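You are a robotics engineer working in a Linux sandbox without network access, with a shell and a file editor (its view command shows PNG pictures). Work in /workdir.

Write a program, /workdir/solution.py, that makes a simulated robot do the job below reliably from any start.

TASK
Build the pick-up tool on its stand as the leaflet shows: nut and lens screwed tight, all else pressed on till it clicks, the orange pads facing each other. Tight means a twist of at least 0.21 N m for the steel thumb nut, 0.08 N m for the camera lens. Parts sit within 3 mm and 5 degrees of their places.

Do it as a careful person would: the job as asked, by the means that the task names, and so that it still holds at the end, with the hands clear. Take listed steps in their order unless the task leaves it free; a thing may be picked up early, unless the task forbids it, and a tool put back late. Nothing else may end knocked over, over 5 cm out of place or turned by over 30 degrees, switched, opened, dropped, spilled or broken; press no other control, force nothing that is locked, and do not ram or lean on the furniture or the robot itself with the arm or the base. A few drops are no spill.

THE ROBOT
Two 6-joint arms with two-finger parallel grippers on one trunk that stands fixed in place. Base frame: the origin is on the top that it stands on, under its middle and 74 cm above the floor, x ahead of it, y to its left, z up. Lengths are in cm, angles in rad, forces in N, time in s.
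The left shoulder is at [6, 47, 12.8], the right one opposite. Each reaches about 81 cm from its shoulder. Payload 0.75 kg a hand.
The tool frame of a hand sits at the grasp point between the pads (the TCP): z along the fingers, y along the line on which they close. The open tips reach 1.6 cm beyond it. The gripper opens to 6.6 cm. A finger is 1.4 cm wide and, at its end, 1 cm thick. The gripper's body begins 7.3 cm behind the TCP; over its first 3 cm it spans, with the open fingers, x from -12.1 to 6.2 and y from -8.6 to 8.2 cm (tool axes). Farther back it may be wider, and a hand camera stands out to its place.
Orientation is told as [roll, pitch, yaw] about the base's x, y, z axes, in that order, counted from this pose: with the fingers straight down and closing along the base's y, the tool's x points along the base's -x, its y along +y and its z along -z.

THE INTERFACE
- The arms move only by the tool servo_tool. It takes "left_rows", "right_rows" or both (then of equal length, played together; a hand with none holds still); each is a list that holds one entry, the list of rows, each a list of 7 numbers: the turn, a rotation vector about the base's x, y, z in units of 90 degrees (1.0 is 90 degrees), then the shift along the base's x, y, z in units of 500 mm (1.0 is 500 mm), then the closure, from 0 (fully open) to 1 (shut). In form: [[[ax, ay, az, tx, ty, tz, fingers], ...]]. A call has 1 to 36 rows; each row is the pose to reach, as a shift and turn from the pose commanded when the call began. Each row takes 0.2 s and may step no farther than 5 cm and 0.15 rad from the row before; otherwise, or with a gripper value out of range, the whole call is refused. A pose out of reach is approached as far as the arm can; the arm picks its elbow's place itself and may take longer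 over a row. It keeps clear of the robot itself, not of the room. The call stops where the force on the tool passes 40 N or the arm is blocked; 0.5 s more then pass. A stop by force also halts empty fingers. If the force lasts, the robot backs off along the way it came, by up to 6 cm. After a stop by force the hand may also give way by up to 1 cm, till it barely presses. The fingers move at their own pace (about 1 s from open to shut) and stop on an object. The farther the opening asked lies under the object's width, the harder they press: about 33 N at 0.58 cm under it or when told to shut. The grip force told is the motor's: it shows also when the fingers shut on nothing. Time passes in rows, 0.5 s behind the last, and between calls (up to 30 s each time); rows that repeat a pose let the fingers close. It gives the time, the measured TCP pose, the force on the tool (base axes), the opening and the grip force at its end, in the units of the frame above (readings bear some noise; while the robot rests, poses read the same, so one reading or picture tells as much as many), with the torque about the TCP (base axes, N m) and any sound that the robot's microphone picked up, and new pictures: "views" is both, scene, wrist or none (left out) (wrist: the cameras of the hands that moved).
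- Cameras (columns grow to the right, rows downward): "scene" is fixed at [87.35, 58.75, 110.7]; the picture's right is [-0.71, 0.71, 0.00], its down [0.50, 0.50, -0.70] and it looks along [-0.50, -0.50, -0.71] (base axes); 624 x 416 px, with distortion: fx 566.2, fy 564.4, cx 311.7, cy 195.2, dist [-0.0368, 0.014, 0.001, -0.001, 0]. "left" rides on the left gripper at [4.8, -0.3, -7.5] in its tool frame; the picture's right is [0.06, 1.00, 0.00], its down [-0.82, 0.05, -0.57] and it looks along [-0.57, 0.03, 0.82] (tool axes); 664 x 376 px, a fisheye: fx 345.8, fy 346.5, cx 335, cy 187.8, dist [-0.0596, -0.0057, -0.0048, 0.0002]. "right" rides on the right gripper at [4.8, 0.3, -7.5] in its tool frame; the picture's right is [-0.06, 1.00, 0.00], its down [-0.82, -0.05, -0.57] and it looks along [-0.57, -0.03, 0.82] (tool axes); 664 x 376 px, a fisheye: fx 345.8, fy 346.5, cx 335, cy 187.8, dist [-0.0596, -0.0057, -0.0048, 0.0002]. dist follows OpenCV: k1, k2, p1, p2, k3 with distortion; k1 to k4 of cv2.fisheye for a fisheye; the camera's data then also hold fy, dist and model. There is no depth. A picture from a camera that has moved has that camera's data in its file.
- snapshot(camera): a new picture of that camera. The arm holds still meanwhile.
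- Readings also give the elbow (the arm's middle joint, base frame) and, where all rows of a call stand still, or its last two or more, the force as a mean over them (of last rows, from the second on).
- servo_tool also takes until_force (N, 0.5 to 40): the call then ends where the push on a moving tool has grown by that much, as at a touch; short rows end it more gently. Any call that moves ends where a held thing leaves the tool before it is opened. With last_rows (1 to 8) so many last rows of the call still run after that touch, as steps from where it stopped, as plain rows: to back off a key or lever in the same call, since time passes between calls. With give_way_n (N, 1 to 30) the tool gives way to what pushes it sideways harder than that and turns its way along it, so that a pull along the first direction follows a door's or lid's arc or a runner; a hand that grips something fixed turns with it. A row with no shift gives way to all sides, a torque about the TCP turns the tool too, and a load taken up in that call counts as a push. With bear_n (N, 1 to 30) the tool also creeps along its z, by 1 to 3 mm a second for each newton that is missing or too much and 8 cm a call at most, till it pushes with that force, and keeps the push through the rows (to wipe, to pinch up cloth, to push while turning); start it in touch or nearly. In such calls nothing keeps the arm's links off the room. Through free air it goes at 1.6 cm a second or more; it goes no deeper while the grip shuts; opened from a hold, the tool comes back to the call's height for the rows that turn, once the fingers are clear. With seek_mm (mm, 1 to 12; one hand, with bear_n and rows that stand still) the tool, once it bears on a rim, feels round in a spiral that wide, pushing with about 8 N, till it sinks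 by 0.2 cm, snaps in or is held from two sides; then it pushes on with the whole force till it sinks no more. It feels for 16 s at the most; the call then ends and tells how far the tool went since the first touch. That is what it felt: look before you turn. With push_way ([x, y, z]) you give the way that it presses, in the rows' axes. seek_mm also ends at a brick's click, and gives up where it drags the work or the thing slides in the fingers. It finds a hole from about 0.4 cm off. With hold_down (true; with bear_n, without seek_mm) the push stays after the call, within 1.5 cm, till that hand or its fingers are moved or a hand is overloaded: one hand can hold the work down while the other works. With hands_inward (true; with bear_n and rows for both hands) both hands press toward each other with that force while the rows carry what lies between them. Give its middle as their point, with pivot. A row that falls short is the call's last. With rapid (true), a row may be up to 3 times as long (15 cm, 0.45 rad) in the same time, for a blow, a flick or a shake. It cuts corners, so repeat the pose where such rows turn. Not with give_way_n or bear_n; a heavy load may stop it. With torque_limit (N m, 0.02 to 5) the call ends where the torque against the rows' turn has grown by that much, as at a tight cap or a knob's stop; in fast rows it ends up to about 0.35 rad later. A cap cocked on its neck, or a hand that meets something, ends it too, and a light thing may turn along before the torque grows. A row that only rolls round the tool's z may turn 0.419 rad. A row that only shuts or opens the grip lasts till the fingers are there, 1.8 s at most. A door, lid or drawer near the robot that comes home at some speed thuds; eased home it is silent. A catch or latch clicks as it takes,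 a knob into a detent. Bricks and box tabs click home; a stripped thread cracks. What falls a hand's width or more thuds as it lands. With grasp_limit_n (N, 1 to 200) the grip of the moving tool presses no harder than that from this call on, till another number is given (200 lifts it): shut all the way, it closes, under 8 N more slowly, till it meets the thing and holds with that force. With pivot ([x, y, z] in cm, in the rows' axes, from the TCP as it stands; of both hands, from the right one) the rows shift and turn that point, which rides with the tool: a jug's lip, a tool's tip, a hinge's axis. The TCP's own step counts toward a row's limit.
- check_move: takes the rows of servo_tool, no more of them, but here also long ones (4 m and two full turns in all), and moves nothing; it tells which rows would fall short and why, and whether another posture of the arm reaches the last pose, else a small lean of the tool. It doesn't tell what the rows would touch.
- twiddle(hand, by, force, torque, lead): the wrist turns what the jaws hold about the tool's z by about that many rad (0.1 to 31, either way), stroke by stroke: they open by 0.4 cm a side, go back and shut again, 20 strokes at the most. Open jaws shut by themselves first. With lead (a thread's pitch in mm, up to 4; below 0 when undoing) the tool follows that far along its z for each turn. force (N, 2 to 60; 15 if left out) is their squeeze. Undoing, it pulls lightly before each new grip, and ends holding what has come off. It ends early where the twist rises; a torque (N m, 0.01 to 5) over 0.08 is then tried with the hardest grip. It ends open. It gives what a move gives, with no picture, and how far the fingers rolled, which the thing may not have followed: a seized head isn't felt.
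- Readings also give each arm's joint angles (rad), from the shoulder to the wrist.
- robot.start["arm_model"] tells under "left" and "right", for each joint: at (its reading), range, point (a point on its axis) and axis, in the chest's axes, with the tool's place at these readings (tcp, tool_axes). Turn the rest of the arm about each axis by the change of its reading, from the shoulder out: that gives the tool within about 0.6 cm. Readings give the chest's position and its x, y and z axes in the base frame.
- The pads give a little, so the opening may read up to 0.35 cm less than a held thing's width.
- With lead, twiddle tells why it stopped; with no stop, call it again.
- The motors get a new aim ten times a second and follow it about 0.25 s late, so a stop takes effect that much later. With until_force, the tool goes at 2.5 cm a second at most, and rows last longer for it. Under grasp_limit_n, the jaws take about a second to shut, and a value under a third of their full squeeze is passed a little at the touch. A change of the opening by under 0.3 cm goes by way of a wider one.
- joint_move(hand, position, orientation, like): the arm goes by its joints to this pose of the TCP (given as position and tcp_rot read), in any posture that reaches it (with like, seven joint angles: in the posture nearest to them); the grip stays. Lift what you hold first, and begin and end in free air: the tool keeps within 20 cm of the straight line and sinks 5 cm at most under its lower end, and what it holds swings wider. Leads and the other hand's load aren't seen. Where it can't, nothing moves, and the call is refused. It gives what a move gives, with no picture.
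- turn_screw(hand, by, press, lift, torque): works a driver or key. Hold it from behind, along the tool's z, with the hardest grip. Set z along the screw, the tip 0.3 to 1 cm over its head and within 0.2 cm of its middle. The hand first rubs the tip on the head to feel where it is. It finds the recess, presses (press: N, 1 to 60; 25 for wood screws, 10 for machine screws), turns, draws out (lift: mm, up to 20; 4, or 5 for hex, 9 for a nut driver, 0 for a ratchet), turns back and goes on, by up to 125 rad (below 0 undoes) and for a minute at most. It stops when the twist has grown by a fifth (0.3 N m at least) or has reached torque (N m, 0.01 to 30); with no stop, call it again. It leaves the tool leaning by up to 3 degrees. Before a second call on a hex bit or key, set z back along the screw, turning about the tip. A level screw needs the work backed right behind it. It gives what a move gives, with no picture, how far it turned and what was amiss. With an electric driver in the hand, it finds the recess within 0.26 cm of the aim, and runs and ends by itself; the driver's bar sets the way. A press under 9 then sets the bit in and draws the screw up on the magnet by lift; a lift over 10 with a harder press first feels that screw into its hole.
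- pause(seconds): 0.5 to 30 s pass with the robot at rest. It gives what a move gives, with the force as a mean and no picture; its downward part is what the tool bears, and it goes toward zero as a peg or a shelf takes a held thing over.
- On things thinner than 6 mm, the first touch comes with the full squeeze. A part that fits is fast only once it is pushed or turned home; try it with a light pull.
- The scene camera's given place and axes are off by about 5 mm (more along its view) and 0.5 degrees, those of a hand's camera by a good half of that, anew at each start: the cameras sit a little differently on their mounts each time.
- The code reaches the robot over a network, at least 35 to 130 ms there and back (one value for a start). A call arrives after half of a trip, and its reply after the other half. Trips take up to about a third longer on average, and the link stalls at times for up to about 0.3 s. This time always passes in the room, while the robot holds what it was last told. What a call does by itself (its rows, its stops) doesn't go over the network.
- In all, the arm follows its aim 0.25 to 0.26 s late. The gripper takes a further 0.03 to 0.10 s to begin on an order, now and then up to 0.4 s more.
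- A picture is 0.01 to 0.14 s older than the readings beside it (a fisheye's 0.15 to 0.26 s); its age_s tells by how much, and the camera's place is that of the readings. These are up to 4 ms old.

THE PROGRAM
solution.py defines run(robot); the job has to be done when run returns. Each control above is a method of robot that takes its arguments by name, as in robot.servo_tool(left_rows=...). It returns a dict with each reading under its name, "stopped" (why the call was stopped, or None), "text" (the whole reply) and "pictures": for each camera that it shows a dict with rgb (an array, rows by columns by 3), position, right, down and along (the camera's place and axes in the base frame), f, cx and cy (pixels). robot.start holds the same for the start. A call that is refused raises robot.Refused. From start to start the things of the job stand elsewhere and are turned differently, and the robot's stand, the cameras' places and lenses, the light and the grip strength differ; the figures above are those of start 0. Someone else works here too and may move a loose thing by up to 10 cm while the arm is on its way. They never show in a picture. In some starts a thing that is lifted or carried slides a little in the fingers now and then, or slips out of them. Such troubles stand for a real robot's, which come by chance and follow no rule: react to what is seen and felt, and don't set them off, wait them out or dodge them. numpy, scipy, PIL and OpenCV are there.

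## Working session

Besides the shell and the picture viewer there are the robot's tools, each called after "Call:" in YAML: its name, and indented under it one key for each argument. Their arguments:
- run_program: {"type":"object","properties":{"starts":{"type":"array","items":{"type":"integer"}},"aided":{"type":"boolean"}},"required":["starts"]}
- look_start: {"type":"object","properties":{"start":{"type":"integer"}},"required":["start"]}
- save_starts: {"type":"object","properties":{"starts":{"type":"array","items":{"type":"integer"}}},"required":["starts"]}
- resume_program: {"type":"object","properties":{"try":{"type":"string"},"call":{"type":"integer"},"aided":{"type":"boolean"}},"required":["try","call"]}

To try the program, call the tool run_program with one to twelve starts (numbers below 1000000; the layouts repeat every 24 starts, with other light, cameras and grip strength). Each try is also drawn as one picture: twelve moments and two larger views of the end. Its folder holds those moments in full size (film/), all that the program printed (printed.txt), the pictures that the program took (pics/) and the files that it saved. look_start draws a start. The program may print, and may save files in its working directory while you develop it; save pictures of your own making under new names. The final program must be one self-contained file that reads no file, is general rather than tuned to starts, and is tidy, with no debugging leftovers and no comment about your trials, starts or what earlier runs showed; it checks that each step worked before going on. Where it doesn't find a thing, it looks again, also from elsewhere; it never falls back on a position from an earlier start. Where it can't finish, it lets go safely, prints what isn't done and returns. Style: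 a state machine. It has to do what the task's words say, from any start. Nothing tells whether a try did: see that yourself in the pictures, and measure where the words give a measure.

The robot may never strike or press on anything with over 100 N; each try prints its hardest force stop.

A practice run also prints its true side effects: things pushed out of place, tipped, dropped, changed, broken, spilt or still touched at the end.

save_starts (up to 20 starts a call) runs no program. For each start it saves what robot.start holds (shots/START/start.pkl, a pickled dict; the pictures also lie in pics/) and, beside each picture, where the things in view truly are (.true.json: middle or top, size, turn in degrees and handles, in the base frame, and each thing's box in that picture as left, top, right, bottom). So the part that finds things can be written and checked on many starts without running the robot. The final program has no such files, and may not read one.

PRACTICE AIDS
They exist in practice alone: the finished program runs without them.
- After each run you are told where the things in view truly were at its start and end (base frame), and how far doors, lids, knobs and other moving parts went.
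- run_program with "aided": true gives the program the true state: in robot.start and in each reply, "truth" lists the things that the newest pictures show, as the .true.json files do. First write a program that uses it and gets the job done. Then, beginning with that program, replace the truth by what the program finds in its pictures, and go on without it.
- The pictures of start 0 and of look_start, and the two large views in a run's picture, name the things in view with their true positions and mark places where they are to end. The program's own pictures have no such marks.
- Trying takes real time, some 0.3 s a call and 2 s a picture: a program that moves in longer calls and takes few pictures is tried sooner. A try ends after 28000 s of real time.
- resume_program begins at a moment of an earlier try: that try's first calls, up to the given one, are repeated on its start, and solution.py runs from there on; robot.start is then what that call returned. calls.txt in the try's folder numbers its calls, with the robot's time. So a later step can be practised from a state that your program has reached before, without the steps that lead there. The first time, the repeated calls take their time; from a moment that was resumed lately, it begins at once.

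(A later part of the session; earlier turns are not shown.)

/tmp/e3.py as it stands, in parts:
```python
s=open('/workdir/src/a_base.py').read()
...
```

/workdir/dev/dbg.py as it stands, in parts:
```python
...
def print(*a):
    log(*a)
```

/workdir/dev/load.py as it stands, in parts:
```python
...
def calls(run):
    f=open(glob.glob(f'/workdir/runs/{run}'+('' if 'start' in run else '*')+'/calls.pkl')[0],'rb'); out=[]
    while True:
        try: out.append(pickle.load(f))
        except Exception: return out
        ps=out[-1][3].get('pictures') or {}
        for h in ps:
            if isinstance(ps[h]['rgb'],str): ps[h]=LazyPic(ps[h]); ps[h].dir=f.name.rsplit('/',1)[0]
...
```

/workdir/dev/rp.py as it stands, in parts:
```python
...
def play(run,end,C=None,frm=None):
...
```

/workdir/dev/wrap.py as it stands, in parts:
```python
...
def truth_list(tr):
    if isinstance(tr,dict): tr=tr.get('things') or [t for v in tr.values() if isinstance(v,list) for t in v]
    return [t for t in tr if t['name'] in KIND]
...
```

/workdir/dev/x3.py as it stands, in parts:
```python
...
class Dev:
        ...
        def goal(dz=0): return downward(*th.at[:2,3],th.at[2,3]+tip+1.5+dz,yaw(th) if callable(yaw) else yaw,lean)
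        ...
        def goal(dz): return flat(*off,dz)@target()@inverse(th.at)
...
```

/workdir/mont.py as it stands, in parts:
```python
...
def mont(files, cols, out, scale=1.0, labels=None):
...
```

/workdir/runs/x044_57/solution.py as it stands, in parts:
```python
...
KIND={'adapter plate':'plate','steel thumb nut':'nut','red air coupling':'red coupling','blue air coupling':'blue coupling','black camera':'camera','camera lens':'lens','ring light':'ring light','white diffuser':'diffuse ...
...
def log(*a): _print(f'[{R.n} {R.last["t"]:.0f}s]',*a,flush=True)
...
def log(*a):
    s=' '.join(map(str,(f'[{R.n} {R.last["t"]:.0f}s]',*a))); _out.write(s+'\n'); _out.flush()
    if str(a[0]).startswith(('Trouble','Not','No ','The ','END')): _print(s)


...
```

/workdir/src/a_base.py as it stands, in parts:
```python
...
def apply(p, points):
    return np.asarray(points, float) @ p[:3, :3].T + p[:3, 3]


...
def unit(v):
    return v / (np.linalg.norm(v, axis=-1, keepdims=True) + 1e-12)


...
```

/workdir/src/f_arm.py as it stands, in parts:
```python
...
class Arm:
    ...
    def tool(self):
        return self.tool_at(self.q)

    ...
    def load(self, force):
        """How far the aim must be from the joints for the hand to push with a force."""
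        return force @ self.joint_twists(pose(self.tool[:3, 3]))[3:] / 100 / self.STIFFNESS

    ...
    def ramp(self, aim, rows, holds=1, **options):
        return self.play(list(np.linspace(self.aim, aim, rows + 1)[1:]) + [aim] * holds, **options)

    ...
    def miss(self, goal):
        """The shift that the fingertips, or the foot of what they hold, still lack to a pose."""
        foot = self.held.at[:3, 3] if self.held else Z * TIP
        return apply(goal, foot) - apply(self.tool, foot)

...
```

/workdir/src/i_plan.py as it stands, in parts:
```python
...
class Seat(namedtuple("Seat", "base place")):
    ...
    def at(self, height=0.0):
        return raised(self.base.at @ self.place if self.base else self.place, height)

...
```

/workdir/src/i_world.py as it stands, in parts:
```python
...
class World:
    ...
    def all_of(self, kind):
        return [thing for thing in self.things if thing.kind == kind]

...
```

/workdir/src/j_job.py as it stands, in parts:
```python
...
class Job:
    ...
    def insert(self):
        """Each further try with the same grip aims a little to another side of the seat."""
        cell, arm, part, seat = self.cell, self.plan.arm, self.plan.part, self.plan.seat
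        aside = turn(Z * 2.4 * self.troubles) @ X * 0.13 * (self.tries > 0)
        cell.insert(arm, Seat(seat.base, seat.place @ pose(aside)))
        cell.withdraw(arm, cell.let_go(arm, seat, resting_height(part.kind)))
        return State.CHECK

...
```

View /workdir/v/m.png

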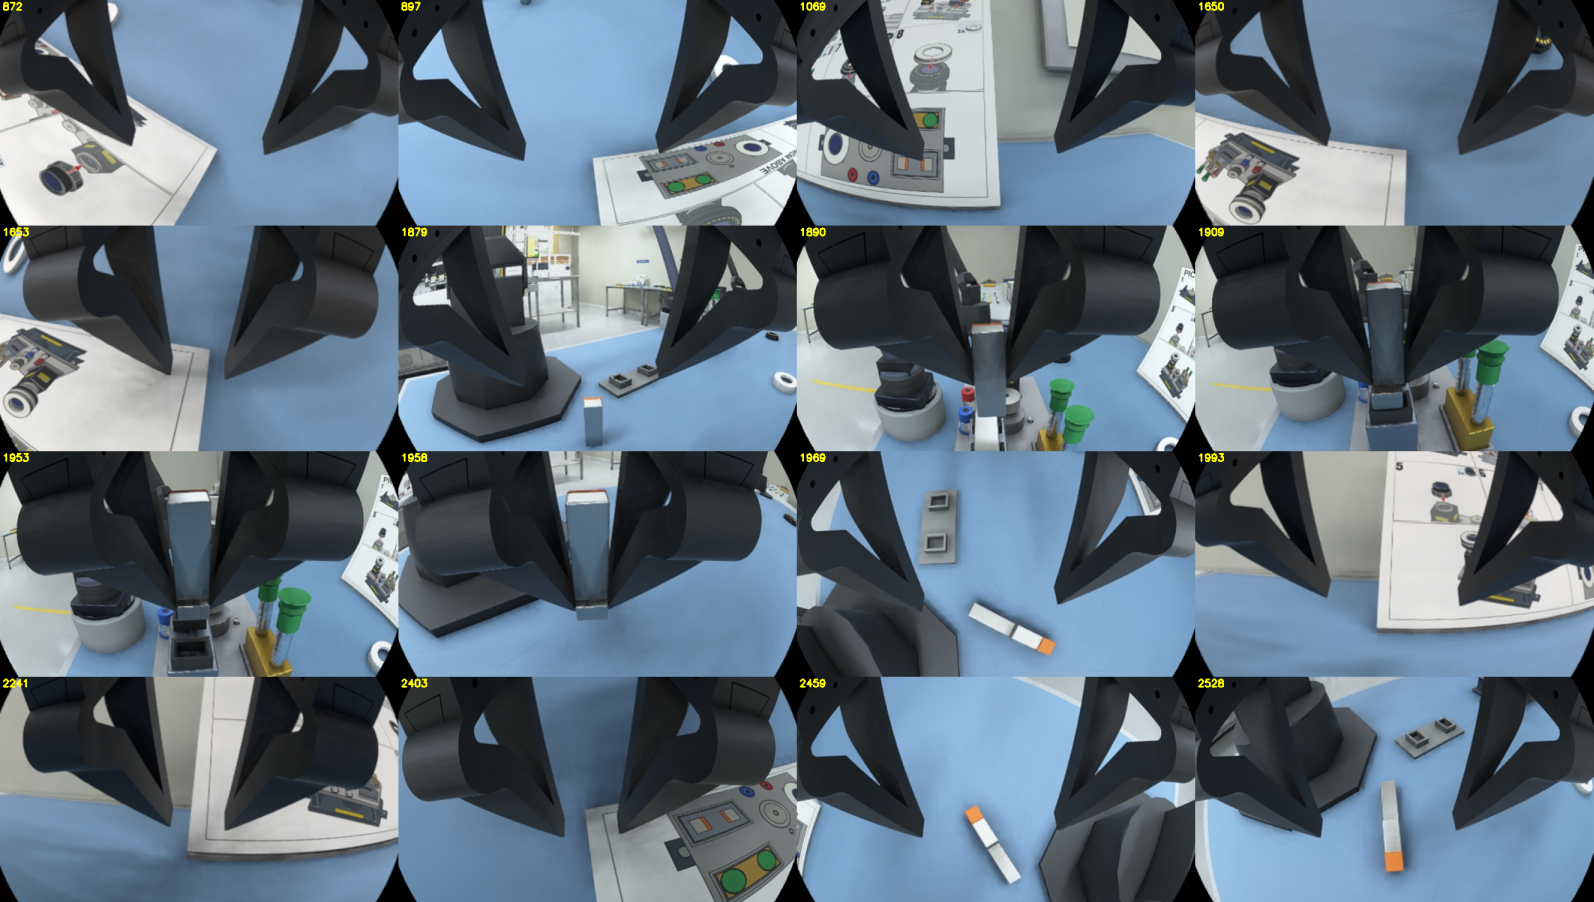

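```bash
cd /workdir; python3 - <<'EOF'
import glob,json,numpy as np
for run in ('052_start248','052_start251'):
  fs=sorted(glob.glob(f'runs/{run}/pics/*.json'),key=lambda f:int(f.split('/')[-1].split('_')[0]))
  out=[]
  for f in fs:
    n=int(f.split('/')[-1].split('_')[0])
    if n>560:
        d=json.load(open(f)); p=np.array(d['position']); a=np.array(d['along'])
        out.append(f"{n}{f.split('_')[-1][0]}({p[0]:.0f},{p[1]:.0f},{p[2]:.0f})")
  print(' '.join(out))
EOF
```

```text
573r(16,-2,24) 580l(8,0,24) 583l(8,0,20) 609r(37,-18,14) 612r(36,-16,12) 616r(36,-16,12) 620r(20,-15,25) 622r(20,-15,22) 634r(20,-15,23) 642r(35,-6,14) 645r(35,-6,12) 649r(35,-6,12) 653r(13,-14,25) 655r(13,-15,22) 667r(13,-15,23) 707r(28,-32,18) 710r(28,-32,15) 714r(28,-32,14) 718r(10,-15,24) 720r(10,-16,22) 732r(10,-16,24) 752r(29,-23,17) 755r(29,-24,13) 759r(29,-23,14) 762r(32,-10,7) 779l(27,0,28) 784l(26,0,21) 788l(15,0,19) 799r(25,4,16) 802r(25,4,15) 806r(25,4,14) 810r(10,-19,25) 812r(10,-19,22) 827r(10,-19,20) 833r(10,-20,22) 835r(10,-20,20) 850r(10,-20,18) 856r(10,-20,22) 858r(10,-20,19) 870r(10,-20,18) 877r(10,-20,21) 879r(10,-21,19) 890r(10,-20,18) 896r(10,-20,21) 898r(10,-20,19) 908r(10,-20,18) 913r(24,6,12) 926r(26,-0,31) 930r(27,-0,23) 934r(15,-0,19) 941r(25,4,18) 944r(25,4,15) 948r(25,4,14) 952r(10,-19,24) 954r(10,-19,22) 968r(10,-18,24) 977l(25,15,15) 980l(25,16,12) 984l(25,16,12) 988l(9,1,24) 990l(8,2,23) 1009l(8,1,20) 1012l(8,1,24) 1031l(8,1,25) 1040l(31,32,14) 1043l(32,32,11) 1047l(32,32,12) 1051l(8,1,25) 1053l(8,2,23) 1064l(8,2,24) 1069l(32,1,17) 1073l(27,1,14)
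589r(26,-3,25) 594r(27,-5,26) 597r(27,-6,20) 623l(38,17,14) 626l(39,16,12) 630l(39,17,13) 634l(14,8,24) 636l(14,9,22) 649l(14,9,23) 656l(38,27,17) 659l(38,27,13) 663l(38,27,13) 668l(17,3,24) 670l(17,4,23) 684l(17,4,24) 703l(11,24,18) 706l(11,24,15) 710l(11,24,14) 714l(24,13,23) 716l(23,14,22) 731l(23,14,24) 738l(10,9,19) 741l(10,9,14) 745l(10,9,14) 749l(24,10,24) 751l(23,11,22) 766l(23,10,20) 773l(24,11,23) 775l(23,12,20) 788l(24,12,23) 799r(16,-32,14) 802r(16,-32,11) 806r(16,-32,12) 810r(27,-7,25) 813r(27,-7,24) 831r(27,-7,21) 834r(27,-7,24) 852r(27,-7,25) 857r(22,-24,18) 860r(22,-21,13) 872r(6,-20,14) 875r(6,-20,11) 879r(6,-20,12) 883r(27,-6,25) 885r(27,-7,24) 899r(27,-7,25)
```

```bash
cd /workdir; cat > dev/cz.py <<'EOF'
import cv2,sys,glob,numpy as np
sys.path.insert(0,'/workdir'); from mont import mont
ims=[]
for n in sys.argv[2:]:
    im=cv2.imread(glob.glob(f'/workdir/runs/{sys.argv[1]}/pics/{int(n):03d}_*.png')[0])[::-1,::-1]
    im=np.clip(255*(im[70:360,255:405]/255.)**0.7,0,255).astype(np.uint8)
    ims.append(cv2.resize(im,None,fx=1.75,fy=1.75,interpolation=cv2.INTER_CUBIC))
mont(ims,6,'/workdir/v/m.png',1,sys.argv[2:])
EOF
python3 dev/cz.py 052_start248 810 812 827 835 850 858 870 879 890 908 954 968
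```

```text
(no output)
```

View /workdir/v/m.png

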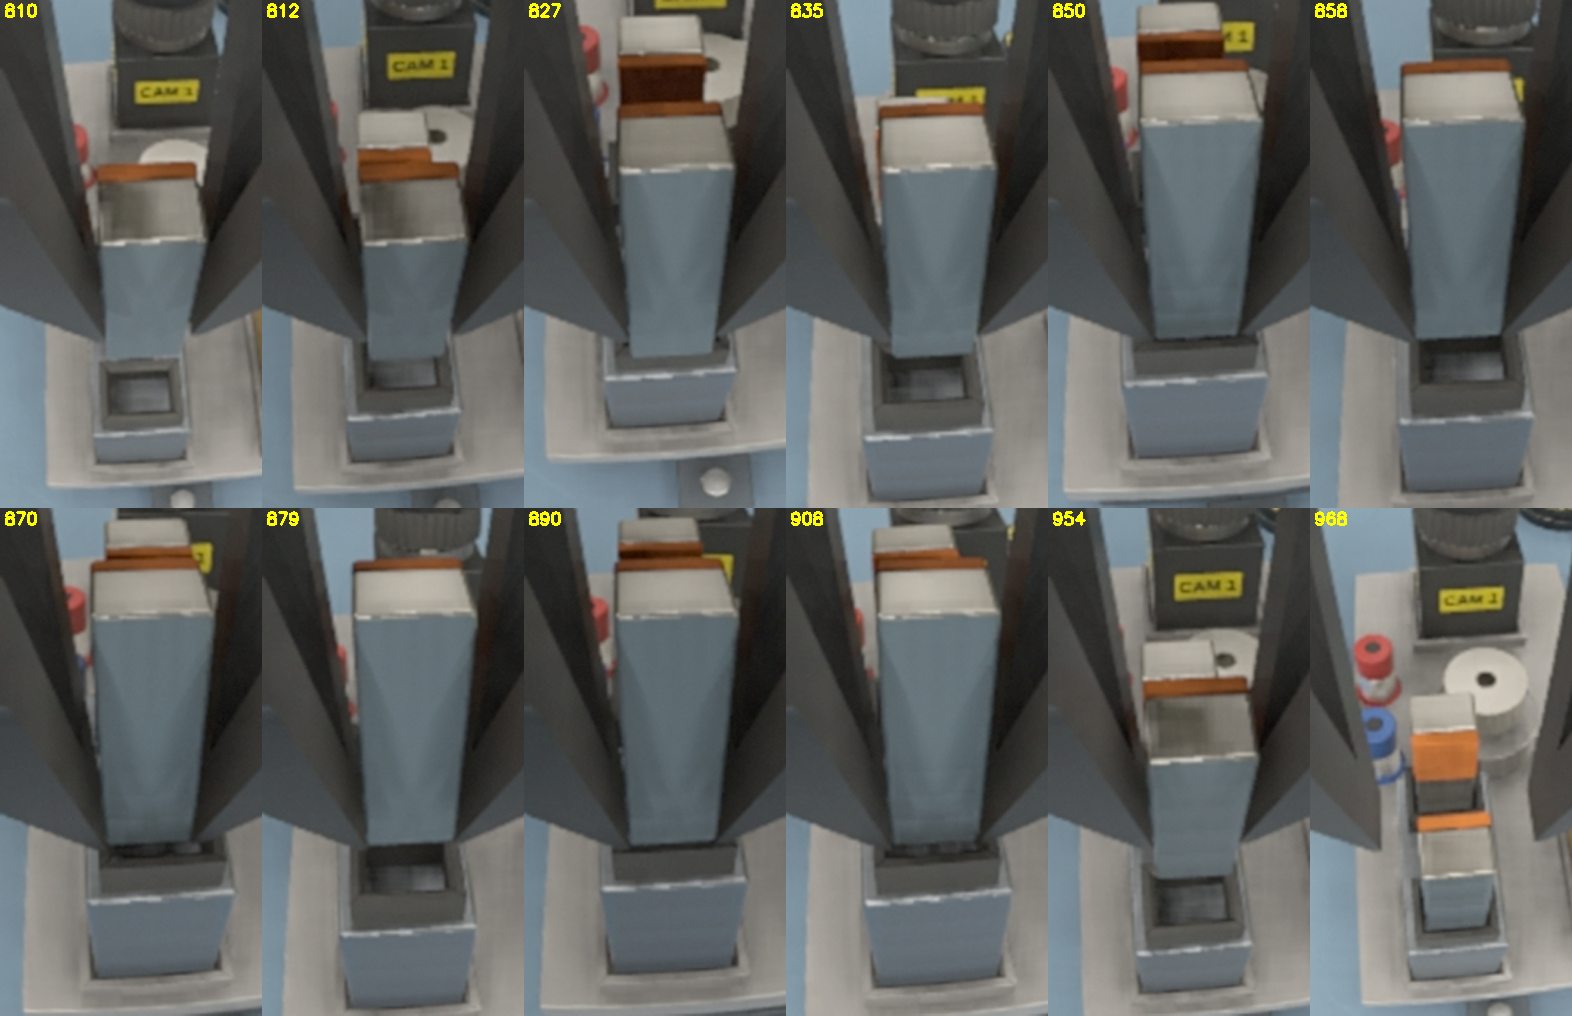

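```bash
cd /workdir; cat > dev/z6.py <<'EOF'
exec(open('/workdir/dev/rp.py').read())
import re,io,contextlib
KINDS=sys.argv[1].split(',')
_obs=World.observe; out=[]
def obs(s,a,loose=()):
    sh=_obs(s,a,loose)
    if a.held and a.robot.truth and a.held.kind in KINDS:
        tr=truth_list(a.robot.truth); part=a.held; at=a.tool@part.at
        base=s.all_of({'finger':'gripper body','cup':'vacuum block'}[part.kind])[0]
        mid=lambda t,at: apply(at,(t.shape.low+t.shape.high)/2)
        tp=[t for t in tr if KIND[t['name']]==part.kind]; tb=[t for t in tr if KIND[t['name']]==base.kind]
        if tp and tb and np.linalg.norm((at-base.at)[:2,3])<4:
            t=min(tp,key=lambda t:np.linalg.norm(mid(part,at)-t['centre']))
            fwd=unit(-a.tool[:3,0]*(1,1,0)); side=np.cross(Z,fwd); Rm=np.array([fwd,side,Z])
            e=(np.array(t['centre'])-tb[0]['centre'])-(mid(part,at)-mid(base,base.at))
            out.append((sh.view.n,a.side[0],np.degrees(np.arcsin(a.tool[2,0])),*(Rm@e*10),t['tilt'],*(np.degrees(Rm@at[:3,2])[:2]),part.support,base.support,t['foot_top_z'][0]-tb[0]['foot_top_z'][1]))
    return sh
World.observe=obs
for run in sys.argv[2:]:
    L=open(f'/workdir/runs/{run}/log.txt').read().split('\n'); C=None
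    for i,l in enumerate(L):
        if '== state' in l and any(f's {k} [' in l for k in KINDS) and 'MOVE' not in l:
            nxt=next((m for m in L[i+1:] if ' sink ' in m or 'Trouble' in m),None)
            if nxt and ' sink ' in nxt:
                n=int(nxt[1:].split()[0]); C=C or calls(run); out.clear()
                with contextlib.redirect_stdout(io.StringIO()): play(run,n-3,C,frm=int(l.split('state')[1].split()[0])+1)
                if out: o=out[-1]; print(run,o[0],o[1],'lean %3.0f err %5.1f %5.1f %5.1f truetilt %d bel %4.1f %4.1f sup %.2f %.2f h %.1f'%o[2:],'SNAP' if 'SNAP' in nxt else 'miss',flush=True)
EOF
cd runs; L=$(for d in 049_start* 050_start* 051_start*; do ls $d/state*.pkl >/dev/null 2>&1 && echo $d; done); cd ..; time (echo $L | xargs -n 18 -P 2 timeout 560 python3 dev/z6.py finger > /tmp/z6.txt 2>&1); sort -k5,5n /tmp/z6.txt
```

```text
050_start174 714 r lean -39 err   0.1  -0.1   4.1 truetilt 3 bel -3.2  0.9 sup 0.69 0.54 h 1.7 SNAP
050_start202 906 l lean -38 err  -1.1  -0.4   4.0 truetilt 2 bel -3.1 -0.0 sup 0.73 0.58 h 1.8 SNAP
049_start183 862 r lean -28 err  -1.1   0.3   4.0 truetilt 4 bel -4.0  0.3 sup 0.64 0.74 h 2.0 SNAP
049_start170 778 r lean -27 err  -0.6   0.1   3.1 truetilt 3 bel -3.0  0.6 sup 0.65 0.53 h 1.8 SNAP
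050_start173 812 r lean -27 err  -1.4   0.4   4.1 truetilt 4 bel -3.9  0.4 sup 0.59 0.53 h 1.9 SNAP
049_start182 666 r lean -26 err   0.1  -0.2   4.2 truetilt 2 bel -2.7  0.5 sup 0.76 0.62 h 1.8 SNAP
051_start230 680 r lean -26 err   0.0  -0.7   4.2 truetilt 3 bel -3.3  0.5 sup 0.77 0.45 h 1.9 SNAP
051_start230 713 r lean -17 err  -1.5  -0.7   5.2 truetilt 4 bel -3.1  0.6 sup 0.63 0.45 h 2.2 SNAP
049_start182 699 r lean -16 err  -1.5  -0.4   4.9 truetilt 4 bel -3.5  0.4 sup 0.73 0.65 h 2.1 SNAP
051_start236 822 r lean -16 err  -0.6   0.4   4.8 truetilt 4 bel -3.9  1.1 sup 0.72 0.56 h 1.7 SNAP
049_start168 856 r lean -15 err  -1.6  -0.3   4.4 truetilt 3 bel -1.9  1.1 sup 0.62 0.64 h 2.1 SNAP
049_start168 820 r lean -14 err  -1.1  -0.3   4.0 truetilt 3 bel -2.2  1.7 sup 0.75 0.61 h 2.3 SNAP
050_start201 971 l lean -14 err   0.0  -0.3   4.3 truetilt 2 bel -1.8  0.1 sup 0.74 0.56 h 2.1 SNAP
049_start190 725 r lean  -5 err   0.1   0.3   3.6 truetilt 4 bel -4.3  0.1 sup 0.66 0.55 h 1.9 SNAP
050_start208 735 r lean  -5 err  -1.4   0.3   4.7 truetilt 4 bel -3.6  0.1 sup 0.65 0.53 h 2.1 SNAP
049_start170 745 r lean  -4 err  -1.1   0.1   4.6 truetilt 4 bel -3.7  0.4 sup 0.70 0.55 h 1.9 SNAP
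049_start180 745 r lean  -4 err  -0.5   0.2   4.9 truetilt 4 bel -4.2  0.4 sup 0.74 0.68 h 2.1 SNAP
049_start188 747 r lean  -4 err  -0.3  -0.8   4.2 truetilt 4 bel -4.0  0.3 sup 0.78 0.59 h 2.1 SNAP
049_start190 692 r lean  -4 err  -0.4   0.5   4.5 truetilt 4 bel -3.9 -0.3 sup 0.63 0.58 h 2.1 SNAP
050_start195 874 r lean  -4 err  -0.7   0.2   4.7 truetilt 4 bel -4.5  0.4 sup 0.72 0.54 h 2.0 SNAP
050_start195 908 r lean  -4 err  -1.4   0.1   4.4 truetilt 4 bel -4.0  0.8 sup 0.66 0.48 h 2.2 SNAP
050_start209 673 r lean  -4 err  -0.2  -0.3   3.8 truetilt 3 bel -3.3  0.2 sup 0.58 0.61 h 2.0 miss
051_start213 701 r lean  -4 err  -0.6   0.1   5.5 truetilt 4 bel -3.7  0.5 sup 0.78 0.58 h 2.1 SNAP
051_start215 760 r lean  -4 err  -0.7  -0.4   5.2 truetilt 4 bel -3.7  0.4 sup 0.70 0.55 h 2.0 SNAP
051_start215 798 r lean  -4 err  -0.3  -0.7   4.6 truetilt 4 bel -3.4  0.5 sup 0.65 0.60 h 1.8 SNAP
051_start217 685 r lean  -4 err  -0.2  -0.1   5.2 truetilt 4 bel -3.9  0.7 sup 0.65 0.56 h 2.0 miss
051_start217 768 r lean  -4 err  -0.7  -0.9   5.3 truetilt 4 bel -4.1  0.8 sup 0.73 0.61 h 2.1 SNAP
051_start236 720 r lean  -4 err  -0.5   0.5   5.3 truetilt 4 bel -3.7  0.8 sup 0.72 0.58 h 2.1 miss
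051_start236 854 r lean  -4 err  -0.8  -0.0   5.8 truetilt 4 bel -3.3  0.7 sup 0.63 0.59 h 1.9 SNAP
051_start238 687 r lean  -4 err  -0.4   0.2   5.3 truetilt 5 bel -4.1 -0.6 sup 0.70 0.59 h 2.0 SNAP
051_start238 720 r lean  -4 err  -0.7  -0.1   5.4 truetilt 4 bel -3.6  0.0 sup 0.74 0.55 h 1.8 SNAP
049_start157 802 l lean  -3 err  -1.3  -0.2   4.8 truetilt 3 bel -3.1 -1.4 sup 0.68 0.67 h 1.7 miss
049_start157 856 l lean  -3 err  -0.4  -0.6   4.0 truetilt 4 bel -3.6 -1.5 sup 0.69 0.61 h 2.1 SNAP
049_start169 689 r lean  -3 err  -0.0  -0.0   5.3 truetilt 3 bel -3.3  0.4 sup 0.63 0.61 h 1.9 SNAP
049_start179 674 l lean  -3 err   0.3  -0.2   4.9 truetilt 4 bel -3.3 -1.4 sup 0.64 0.64 h 2.0 SNAP
049_start179 709 l lean  -3 err   0.1  -0.2   4.2 truetilt 4 bel -3.4 -1.6 sup 0.71 0.64 h 2.2 SNAP
049_start180 780 r lean  -3 err  -0.2  -0.1   4.3 truetilt 4 bel -3.4  0.4 sup 0.70 0.71 h 2.0 SNAP
050_start200 894 r lean  -3 err  -0.5  -0.7   4.4 truetilt 3 bel -2.8  0.3 sup 0.64 0.55 h 1.6 SNAP
050_start209 641 r lean  -3 err  -0.7  -0.3   3.7 truetilt 4 bel -3.6  0.2 sup 0.68 0.56 h 1.8 SNAP
050_start211 1242 r lean  -3 err  -0.7  -0.7   4.9 truetilt 3 bel -2.3  0.6 sup 0.72 0.67 h 1.9 miss
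051_start213 663 l lean  -3 err  -1.0  -0.1   5.3 truetilt 3 bel -2.6  0.1 sup 0.70 0.62 h 2.1 SNAP
051_start227 687 l lean  -3 err  -0.1  -0.1   4.2 truetilt 4 bel -3.2 -1.6 sup 0.72 0.57 h 2.1 SNAP
051_start229 800 l lean  -3 err  -1.1  -0.5   4.7 truetilt 4 bel -3.4 -1.4 sup 0.74 0.60 h 2.0 SNAP
051_start229 833 l lean  -3 err  -0.5  -0.2   4.4 truetilt 3 bel -3.1 -1.4 sup 0.66 0.58 h 2.0 SNAP
051_start235 1516 r lean  -3 err  -0.5  -0.2   4.3 truetilt 3 bel -3.1  0.2 sup 0.62 0.64 h 2.2 SNAP
051_start227 653 l lean  -2 err  -0.7  -0.2   4.1 truetilt 3 bel -2.7 -1.6 sup 0.66 0.65 h 2.0 SNAP
051_start216 832 l lean   3 err   0.2   0.5   5.4 truetilt 3 bel  2.7  2.1 sup 0.62 0.71 h 2.0 SNAP
050_start199 895 r lean   7 err  -0.3  -0.7   5.8 truetilt 4 bel -4.3  0.5 sup 0.66 0.47 h 2.1 SNAP
051_start220 698 r lean   7 err  -0.3   0.4   4.5 truetilt 5 bel -4.9 -0.1 sup 0.68 0.58 h 2.3 SNAP
051_start231 1237 r lean   7 err   0.1   0.4   4.0 truetilt 5 bel -4.6  0.5 sup 0.71 0.49 h 2.1 SNAP
049_start169 655 r lean   8 err  -0.3   0.5   5.2 truetilt 4 bel -3.8 -0.1 sup 0.72 0.70 h 2.0 SNAP
049_start183 828 r lean   8 err   0.0   0.6   4.6 truetilt 4 bel -4.2  0.1 sup 0.66 0.54 h 2.0 SNAP
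049_start188 808 r lean   8 err  -0.4  -0.4   5.9 truetilt 4 bel -3.7  0.1 sup 0.61 0.70 h 2.4 SNAP
050_start196 916 r lean   8 err  -0.1  -0.1   4.2 truetilt 4 bel -4.3  0.5 sup 0.58 0.54 h 2.1 SNAP
050_start196 951 r lean   8 err  -0.5   0.4   5.2 truetilt 3 bel -2.9  0.5 sup 0.69 0.69 h 2.1 SNAP
050_start199 859 r lean   8 err  -0.5  -0.3   5.3 truetilt 4 bel -3.9  0.4 sup 0.65 0.65 h 1.9 SNAP
050_start201 1009 r lean   8 err  -1.4   0.0   5.6 truetilt 4 bel -4.1  0.3 sup 0.59 0.50 h 2.2 SNAP
050_start210 819 r lean   8 err  -0.2   0.4   4.6 truetilt 4 bel -3.5  0.2 sup 0.69 0.64 h 1.8 miss
051_start217 650 r lean   8 err   0.2  -0.0   4.4 truetilt 3 bel -3.3  0.0 sup 0.63 0.69 h 2.1 SNAP
051_start220 732 r lean   8 err  -0.3   0.0   4.7 truetilt 4 bel -3.6  0.1 sup 0.67 0.57 h 2.0 SNAP
050_start211 1208 r lean  11 err  -0.3   0.1   5.1 truetilt 3 bel -0.9 -2.8 sup 0.72 0.56 h 1.9 SNAP
051_start235 1480 r lean  11 err  -0.5  -0.3   4.8 truetilt 3 bel -1.0 -3.2 sup 0.61 0.55 h 2.2 SNAP
050_start174 680 r lean  12 err  -0.9  -0.5   4.9 truetilt 3 bel -0.2 -2.9 sup 0.79 0.47 h 2.0 SNAP
051_start216 738 r lean  13 err  -0.1  -0.1   4.3 truetilt 3 bel  1.8 -2.1 sup 0.64 0.67 h 2.1 SNAP
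real	1m58.612s
user	3m33.459s
sys	0m11.249s
```

```bash
cd /workdir; cat > dev/z7.py <<'EOF'
exec(open('/workdir/dev/rp.py').read())
import re,io,contextlib
KINDS=sys.argv[1].split(',')
out=[]; _sink=Arm.sink
def sink(s,goal,*a,**k):
    tr=[]; ramp=s.ramp; fwd=unit(-s.tool[:3,0]*(1,1,0)); Rm=np.array([fwd,np.cross(Z,fwd),Z]); at=s.tool@s.held.at if s.held else None
    def ramp2(*aa,**kk):
        r=ramp(*aa,**kk); tr.append(Rm@-s.miss(goal)*10); return r
    s.ramp=ramp2; sn=s.snaps
    try: r=_sink(s,goal,*a,**k)
    finally: del s.ramp
    if s.held: out.append((s.robot.n,s.side[0],np.degrees(np.arcsin(goal[2,0])),fwd@at[:3,0],np.array(tr),s.snaps>sn))
    return r
Arm.sink=sink
for run in sys.argv[2:]:
    L=open(f'/workdir/runs/{run}/log.txt').read().split('\n'); C=None
    for i,l in enumerate(L):
        if '== state' in l and any(f's {k} [' in l for k in KINDS) and 'MOVE' not in l:
            nxt=next((m for m in L[i+1:] if ' sink ' in m or 'Trouble' in m),None)
            if nxt and ' sink ' in nxt:
                n=int(nxt[1:].split()[0]); C=C or calls(run); out.clear()
                with contextlib.redirect_stdout(io.StringIO()): play(run,n,C,frm=int(l.split('state')[1].split()[0])+1)
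                for n,h,lean,pad,tr,snap in out[-1:]:
                    z=tr[:,2]-3.5; f=lambda H,k: np.interp(H,z[::-1],tr[::-1,k])
                    print(run,n,h,'lean %3.0f pad %2.0f'%(lean,pad),'fwd',' '.join('%5.1f'%f(H,0) for H in (10,8,6,4)),'side',' '.join('%5.1f'%f(H,1) for H in (10,8,6,4)),'end %.1f'%z[-1],'SNAP' if snap else 'miss',flush=True)
EOF
cd runs; L=$(for d in 049_start* 050_start* 051_start*; do ls $d/state*.pkl >/dev/null 2>&1 && echo $d; done); cd ..; time (echo $L | xargs -n 18 -P 2 timeout 560 python3 dev/z7.py finger > /tmp/z7.txt 2>&1); sort -k11,11n /tmp/z7.txt
```

```text
050_start211 1256 r lean  -0 pad -1 fwd  -0.5  -1.3  -1.2   1.8 side   0.6   0.3  -0.1  -0.3 end -4.8 miss
051_start216 749 r lean  11 pad -1 fwd   1.4   0.6  -1.0  -0.4 side  -0.9  -0.6  -0.1  -0.3 end -1.1 SNAP
051_start227 664 l lean   0 pad -1 fwd  -0.2  -0.6  -0.6  -0.3 side   0.2  -0.1  -0.8  -0.4 end -0.9 SNAP
051_start231 1248 r lean  12 pad  1 fwd  -0.1  -0.2  -0.6  -0.6 side  -0.4  -0.2  -0.1   0.0 end -0.8 SNAP
049_start168 833 r lean -12 pad  1 fwd   0.6  -0.2  -0.5   0.1 side   0.9   0.6   0.1  -0.5 end -1.8 SNAP
049_start183 839 r lean  11 pad  1 fwd  -0.4  -0.2  -0.5  -0.2 side   0.2  -0.5  -0.5  -0.1 end -1.0 SNAP
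050_start210 830 r lean  12 pad -1 fwd  -0.9  -1.7  -0.5   0.7 side   0.2   0.3   0.1  -0.1 end -3.2 miss
051_start215 808 r lean  -0 pad -1 fwd  -0.8  -0.1  -0.5  -0.5 side  -0.2  -0.2  -0.0   0.2 end -1.7 SNAP
051_start217 697 r lean  -0 pad  1 fwd  -1.1  -1.0  -0.5   1.1 side   0.6   0.9   0.8   0.6 end -3.0 miss
051_start236 732 r lean   0 pad  1 fwd  -0.6  -0.6  -0.5   0.6 side   0.1   0.9   1.2   0.7 end -4.5 miss
049_start179 721 l lean  -0 pad  1 fwd  -0.1  -0.2  -0.4  -0.5 side  -0.2  -0.3  -0.4  -0.6 end -0.9 SNAP
049_start180 791 r lean  -0 pad -1 fwd  -0.7  -0.4  -0.4   0.0 side   0.0   0.0   0.1  -0.2 end -1.3 SNAP
049_start182 676 r lean -23 pad  1 fwd   0.2  -0.5  -0.4  -0.1 side  -0.4  -0.3  -0.2  -0.0 end 0.2 SNAP
050_start196 962 r lean  11 pad -1 fwd  -0.3  -0.1  -0.4  -0.5 side  -0.3   0.1   0.1   0.1 end -2.4 SNAP
050_start199 870 r lean  12 pad -1 fwd  -0.1   0.1  -0.4  -0.6 side  -0.4  -0.4   0.1   0.4 end -2.9 SNAP
050_start201 984 l lean -12 pad  1 fwd   0.3  -0.5  -0.4   0.0 side   0.2   0.9   0.6  -0.1 end -0.6 SNAP
050_start202 916 l lean -35 pad  1 fwd   1.3   0.5  -0.4  -0.8 side   0.1  -0.3  -0.6   0.0 end -0.4 SNAP
050_start209 650 r lean   1 pad  1 fwd  -0.4  -0.4  -0.4  -0.1 side   0.6   0.2   0.2   0.3 end -0.2 SNAP
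051_start236 864 r lean  -1 pad -1 fwd  -0.6   0.5  -0.4   0.5 side   0.3  -0.1  -0.8  -0.2 end -1.6 SNAP
049_start169 700 r lean   0 pad  1 fwd  -1.7  -1.7  -0.3   0.2 side  -0.2  -0.2  -0.2   0.1 end -2.3 SNAP
049_start170 755 r lean   0 pad  1 fwd  -1.2  -1.0  -0.3   0.1 side  -0.3  -0.6  -0.8   0.3 end -1.4 SNAP
051_start220 742 r lean  12 pad -1 fwd  -0.0  -0.8  -0.3  -0.1 side   0.0   0.1   0.0  -0.1 end -1.6 SNAP
051_start236 831 r lean -12 pad  1 fwd  -0.6  -0.5  -0.3   0.0 side   0.1  -0.7  -0.0  -0.1 end -0.8 SNAP
051_start238 730 r lean  -1 pad  1 fwd  -0.7  -0.5  -0.3  -0.1 side  -0.3  -0.2  -0.7  -0.3 end -1.2 SNAP
050_start173 822 r lean -24 pad -1 fwd  -0.3   0.1  -0.2   0.0 side   0.7   0.3  -0.6  -0.3 end -1.6 SNAP
050_start195 920 r lean  -0 pad -1 fwd   0.1  -0.9  -0.2   0.3 side  -0.4   1.6   1.2   0.2 end -1.7 SNAP
051_start213 712 r lean  -0 pad  1 fwd  -0.2  -0.1  -0.2  -0.1 side  -0.2   0.8   0.4   0.3 end -2.1 SNAP
051_start235 1493 r lean  12 pad -0 fwd   0.1  -0.5  -0.2   0.2 side  -0.0   0.0  -0.6  -0.2 end -1.5 SNAP
051_start235 1528 r lean  -0 pad -1 fwd  -0.0  -0.2  -0.2  -0.1 side   0.2   1.0   0.6   0.0 end -1.0 SNAP
049_start157 867 l lean   0 pad -1 fwd  -0.1  -0.0  -0.1   0.1 side  -0.5  -0.3  -0.3  -0.2 end -1.0 SNAP
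050_start174 723 r lean -35 pad  1 fwd  -0.3  -0.6  -0.1  -0.2 side  -0.5   0.4  -0.2  -0.4 end -0.2 SNAP
050_start199 906 r lean  11 pad  1 fwd  -1.0   0.0  -0.1   0.3 side  -0.5  -0.6   1.1   0.4 end -1.8 SNAP
051_start215 771 r lean  -0 pad  1 fwd  -1.0  -0.1  -0.1   0.0 side   0.1   0.0  -0.0  -0.1 end -1.5 SNAP
049_start157 814 l lean  -0 pad  1 fwd  -0.0  -1.3   0.0   0.8 side   0.4  -0.0  -0.3  -0.5 end -3.9 miss
049_start169 666 r lean  12 pad -1 fwd  -1.2   0.9  -0.0  -0.7 side   0.3   0.1   0.1   0.1 end -2.0 SNAP
049_start182 711 r lean -13 pad -1 fwd   0.2   0.2  -0.0   0.5 side   0.2   0.3  -0.4  -0.2 end -1.7 SNAP
050_start196 928 r lean  12 pad  1 fwd  -0.4  -0.3  -0.0  -0.1 side  -0.6  -0.4  -0.0   0.4 end -1.5 SNAP
050_start200 904 r lean  -0 pad -1 fwd   0.1   0.2   0.0  -0.5 side   0.0   0.0   0.1   0.0 end -2.5 SNAP
050_start201 1020 r lean  12 pad  1 fwd  -0.2  -0.9  -0.0  -0.1 side   0.3   0.4   0.1   0.3 end -1.7 SNAP
051_start227 699 l lean  -0 pad  1 fwd  -1.6   0.0   0.0  -0.2 side   0.6   0.5  -0.3  -0.4 end -0.8 SNAP
050_start174 691 r lean  12 pad -0 fwd   0.1   0.3   0.1  -0.1 side  -0.6  -0.3   0.8   0.1 end -1.6 SNAP
051_start213 676 l lean  -0 pad  1 fwd   1.6   0.7   0.1  -0.5 side   0.3   0.1  -0.1  -0.4 end -1.3 SNAP
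051_start230 690 r lean -23 pad  1 fwd  -0.1   0.2   0.1   0.2 side   0.5   0.4   0.1  -0.4 end -0.2 SNAP
049_start170 789 r lean -24 pad -1 fwd   0.5  -0.8   0.2   0.5 side   0.0   0.0   0.1   0.4 end -1.1 SNAP
049_start183 873 r lean -24 pad -1 fwd  -0.9  -0.8   0.2   0.5 side   0.7   0.7  -0.1  -0.4 end -0.9 SNAP
049_start188 821 r lean  12 pad -1 fwd  -0.4  -0.0   0.2   0.4 side  -0.4   0.5   0.1  -0.4 end -1.7 SNAP
050_start208 747 r lean  -1 pad -1 fwd  -2.2   0.4   0.2  -0.4 side  -0.8  -0.6   0.5   0.5 end -2.7 SNAP
051_start220 709 r lean  12 pad  1 fwd  -0.4   0.2   0.2  -0.2 side  -0.6  -0.5   0.1   0.2 end -1.1 SNAP
051_start229 810 l lean   0 pad  1 fwd  -0.6   0.3   0.2  -0.5 side  -0.3   0.6   0.4   0.1 end -0.5 SNAP
051_start238 697 r lean  -1 pad -1 fwd  -0.8  -0.4   0.2   0.0 side   0.3   0.5   0.5   0.2 end -1.3 SNAP
049_start190 735 r lean  -1 pad  1 fwd  -1.1  -0.3   0.4  -0.1 side   0.2   0.3   0.3   0.3 end -0.6 SNAP
050_start195 885 r lean   0 pad  1 fwd  -0.7  -0.2   0.4   0.6 side   0.0  -0.1  -0.3  -0.2 end -0.4 SNAP
050_start209 686 r lean  -0 pad -1 fwd  -0.9  -1.4   0.4   0.9 side  -0.2  -0.3  -0.1  -0.3 end -4.1 miss
051_start229 844 l lean   1 pad -1 fwd  -1.4  -0.0   0.4   0.3 side  -0.1   0.5  -0.1  -0.3 end -1.4 SNAP
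051_start230 725 r lean -13 pad -1 fwd  -0.1   0.1   0.4   0.4 side   0.3  -0.2  -0.6  -0.2 end -1.9 SNAP
049_start179 686 l lean  -0 pad -1 fwd  -0.1  -0.5   0.5   0.3 side  -0.6  -0.4   0.2   0.2 end -1.2 SNAP
049_start188 758 r lean  -0 pad  1 fwd  -0.1  -0.1   0.5   0.3 side  -0.1  -0.2  -0.1  -0.3 end -1.8 SNAP
051_start216 844 l lean   0 pad -1 fwd   0.1   0.4   0.5  -0.1 side  -0.2  -0.3  -0.2  -0.2 end -2.8 SNAP
049_start180 757 r lean  -0 pad  1 fwd  -0.9  -0.7   0.6   0.3 side  -0.2  -0.1  -0.4  -0.3 end -3.2 SNAP
049_start190 702 r lean  -0 pad -1 fwd  -0.7  -0.2   0.7   0.1 side   0.0   0.1   0.1   0.1 end -1.3 SNAP
050_start211 1219 r lean  12 pad  0 fwd   0.3  -0.1   0.7   0.4 side  -2.3   1.0   0.7   0.1 end -1.4 SNAP
051_start217 779 r lean  -0 pad  1 fwd  -0.5  -0.8   0.7   0.5 side  -0.3  -0.2   0.2   0.3 end -1.4 SNAP
051_start217 662 r lean  12 pad -1 fwd  -0.0  -0.2   1.0   1.1 side  -0.2  -0.3  -0.2   0.4 end -1.5 SNAP
049_start168 869 r lean -12 pad -1 fwd  -1.0  -0.5   1.4   0.9 side   0.9   0.8  -0.7  -0.4 end -1.3 SNAP
real	1m53.299s
user	3m32.905s
sys	0m8.555s
```

```bash
cd /workdir; cat runs/049_start*/log.txt runs/05[01]_start*/log.txt runs/052_start*/printed.txt | grep -o "Trouble:.*" | sed 's/\(left\|right\)/X/' | sort | uniq -c | sort -rn | head -40
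python3 - <<'EOF'
import numpy as np
a=[l.split() for l in open('/tmp/z6.txt')]; b=[l.split() for l in open('/tmp/z7.txt')]
rows=[]
for x in a:
    y=min((y for y in b if y[0]==x[0]),key=lambda y:abs(int(y[1])-int(x[1])-11))
    rows.append((float(y[6]),float(y[4]),float(x[6]),float(x[8]),float(y[9]),float(y[8])))
r=np.array(rows)
for p in (-1,0,1): print(p,(r[:,0]==p).sum(),r[r[:,0]==p,2:].mean(0).round(2),r[r[:,0]==p,2:].std(0).round(2))
for lo,hi in ((-40,-5),(-5,5),(5,20)): m=(r[:,1]>lo)&(r[:,1]<hi); print(lo,hi,m.sum(),r[m,2:].mean(0).round(2))
EOF
sed -i "s/base=s.all_of({'finger':'gripper body','cup':'vacuum block'}\[part.kind\])\[0\]/base=s.all_of(next(st.base for st in STEPS if st.kind==part.kind))[0]/; s/np.linalg.norm((at-base.at)\[:2,3\])<4/np.linalg.norm((at-base.at)[:2,3])<9/; s/out.append((sh.view.n,a.side\[0\]/out.append((sh.view.n,a.side[0]+' '+part.kind.replace(' ','_')/" dev/z6.py
cd runs; L=$(ls -d 051_start* 050_start2*); cd ..; time (echo $L | xargs -n 10 -P 2 timeout 500 python3 dev/z6.py "cup,blue coupling,red coupling,vacuum block,gripper body,camera,lens,ring light,diffuser,nut" > /tmp/z6b.txt 2>&1); python3 - <<'EOF'
import numpy as np,collections
d=collections.defaultdict(list)
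for l in open('/tmp/z6b.txt'):
    x=l.split()
    try: d[x[3]].append([float(v) for v in x[7:10]])
    except Exception: print(l)
for k,v in d.items(): print(k,len(v),np.mean(v,0).round(2),np.std(v,0).round(2))
EOF
```

```text
     17 Trouble: the finger does not go in.
     10 Trouble: the vacuum block does not go in.
      6 Trouble: the finger is not where it was.
      6 Trouble: the X hand has no way there.
      5 Trouble: the hand did not get down to the cup.
      5 Trouble: the gripper body is not where it was.
      4 Trouble: the ring light slipped out of the X hand.
      4 Trouble: the hand did not get down to the finger.
      3 Trouble: the plate is not where it was.
      3 Trouble: the nut is not where it was.
      3 Trouble: the hand did not get down to the camera.
      3 Trouble: the finger has shifted too far in the hand.
      3 Trouble: the camera is not where it was.
      2 Trouble: the red coupling is not where it was.
      2 Trouble: the plate has shifted too far in the hand.
      2 Trouble: the hand did not get down to the vacuum block.
      2 Trouble: the hand did not get down to the nut.
      2 Trouble: the hand did not get down to the lens.
      2 Trouble: the blue coupling is not where it was.
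      1 Trouble: the vacuum block slipped out of the X hand.
      1 Trouble: the plate slipped out of the X hand.
      1 Trouble: the lens is not where it was.
      1 Trouble: the gripper body slipped out of the X hand.
      1 Trouble: the gripper body has shifted too far in the hand.
      1 Trouble: the grip on the finger failed.
      1 Trouble: the finger slipped out of the X hand.
      1 Trouble: the finger does not sit in its place.
      1 Trouble: the cup is not where it was.
-1 30 [-0.59  4.64 -0.25 -0.39] [0.52 0.6  0.59 0.65]
0 3 [-0.57  4.93 -0.1   0.17] [0.25 0.12 0.33 0.09]
1 31 [-0.47  4.66 -0.35 -0.39] [0.46 0.59 0.5  0.7 ]
-40 -5 13 [-0.79  4.25 -0.25 -0.02]
-5 5 34 [-0.53  4.7  -0.37 -0.58]
5 20 17 [-0.34  4.89 -0.17 -0.21]
blue_coupling 19 [-0.13 -0.01  0.41] [0.57 0.48 0.47]
red_coupling 19 [ 0.03  0.05 -0.1 ] [0.64 0.52 0.51]
vacuum_block 19 [-0.51 -0.    0.49] [0.7  0.82 0.51]
gripper_body 18 [-0.05 -0.12 -3.98] [0.64 0.58 0.26]
camera 18 [-0.63 -0.21  1.09] [0.76 0.45 0.32]
lens 19 [ 0.48  0.14 -1.19] [0.45 0.48 0.64]
cup 35 [-0.39 -0.09 -0.29] [0.49 0.51 0.45]
ring_light 18 [-0.36 -0.01 -0.26] [0.49 0.54 0.37]
diffuser 18 [ 0.18  0.15 -0.78] [0.31 0.43 0.41]
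real	6m53.874s
user	12m35.558s
sys	0m22.849s
```

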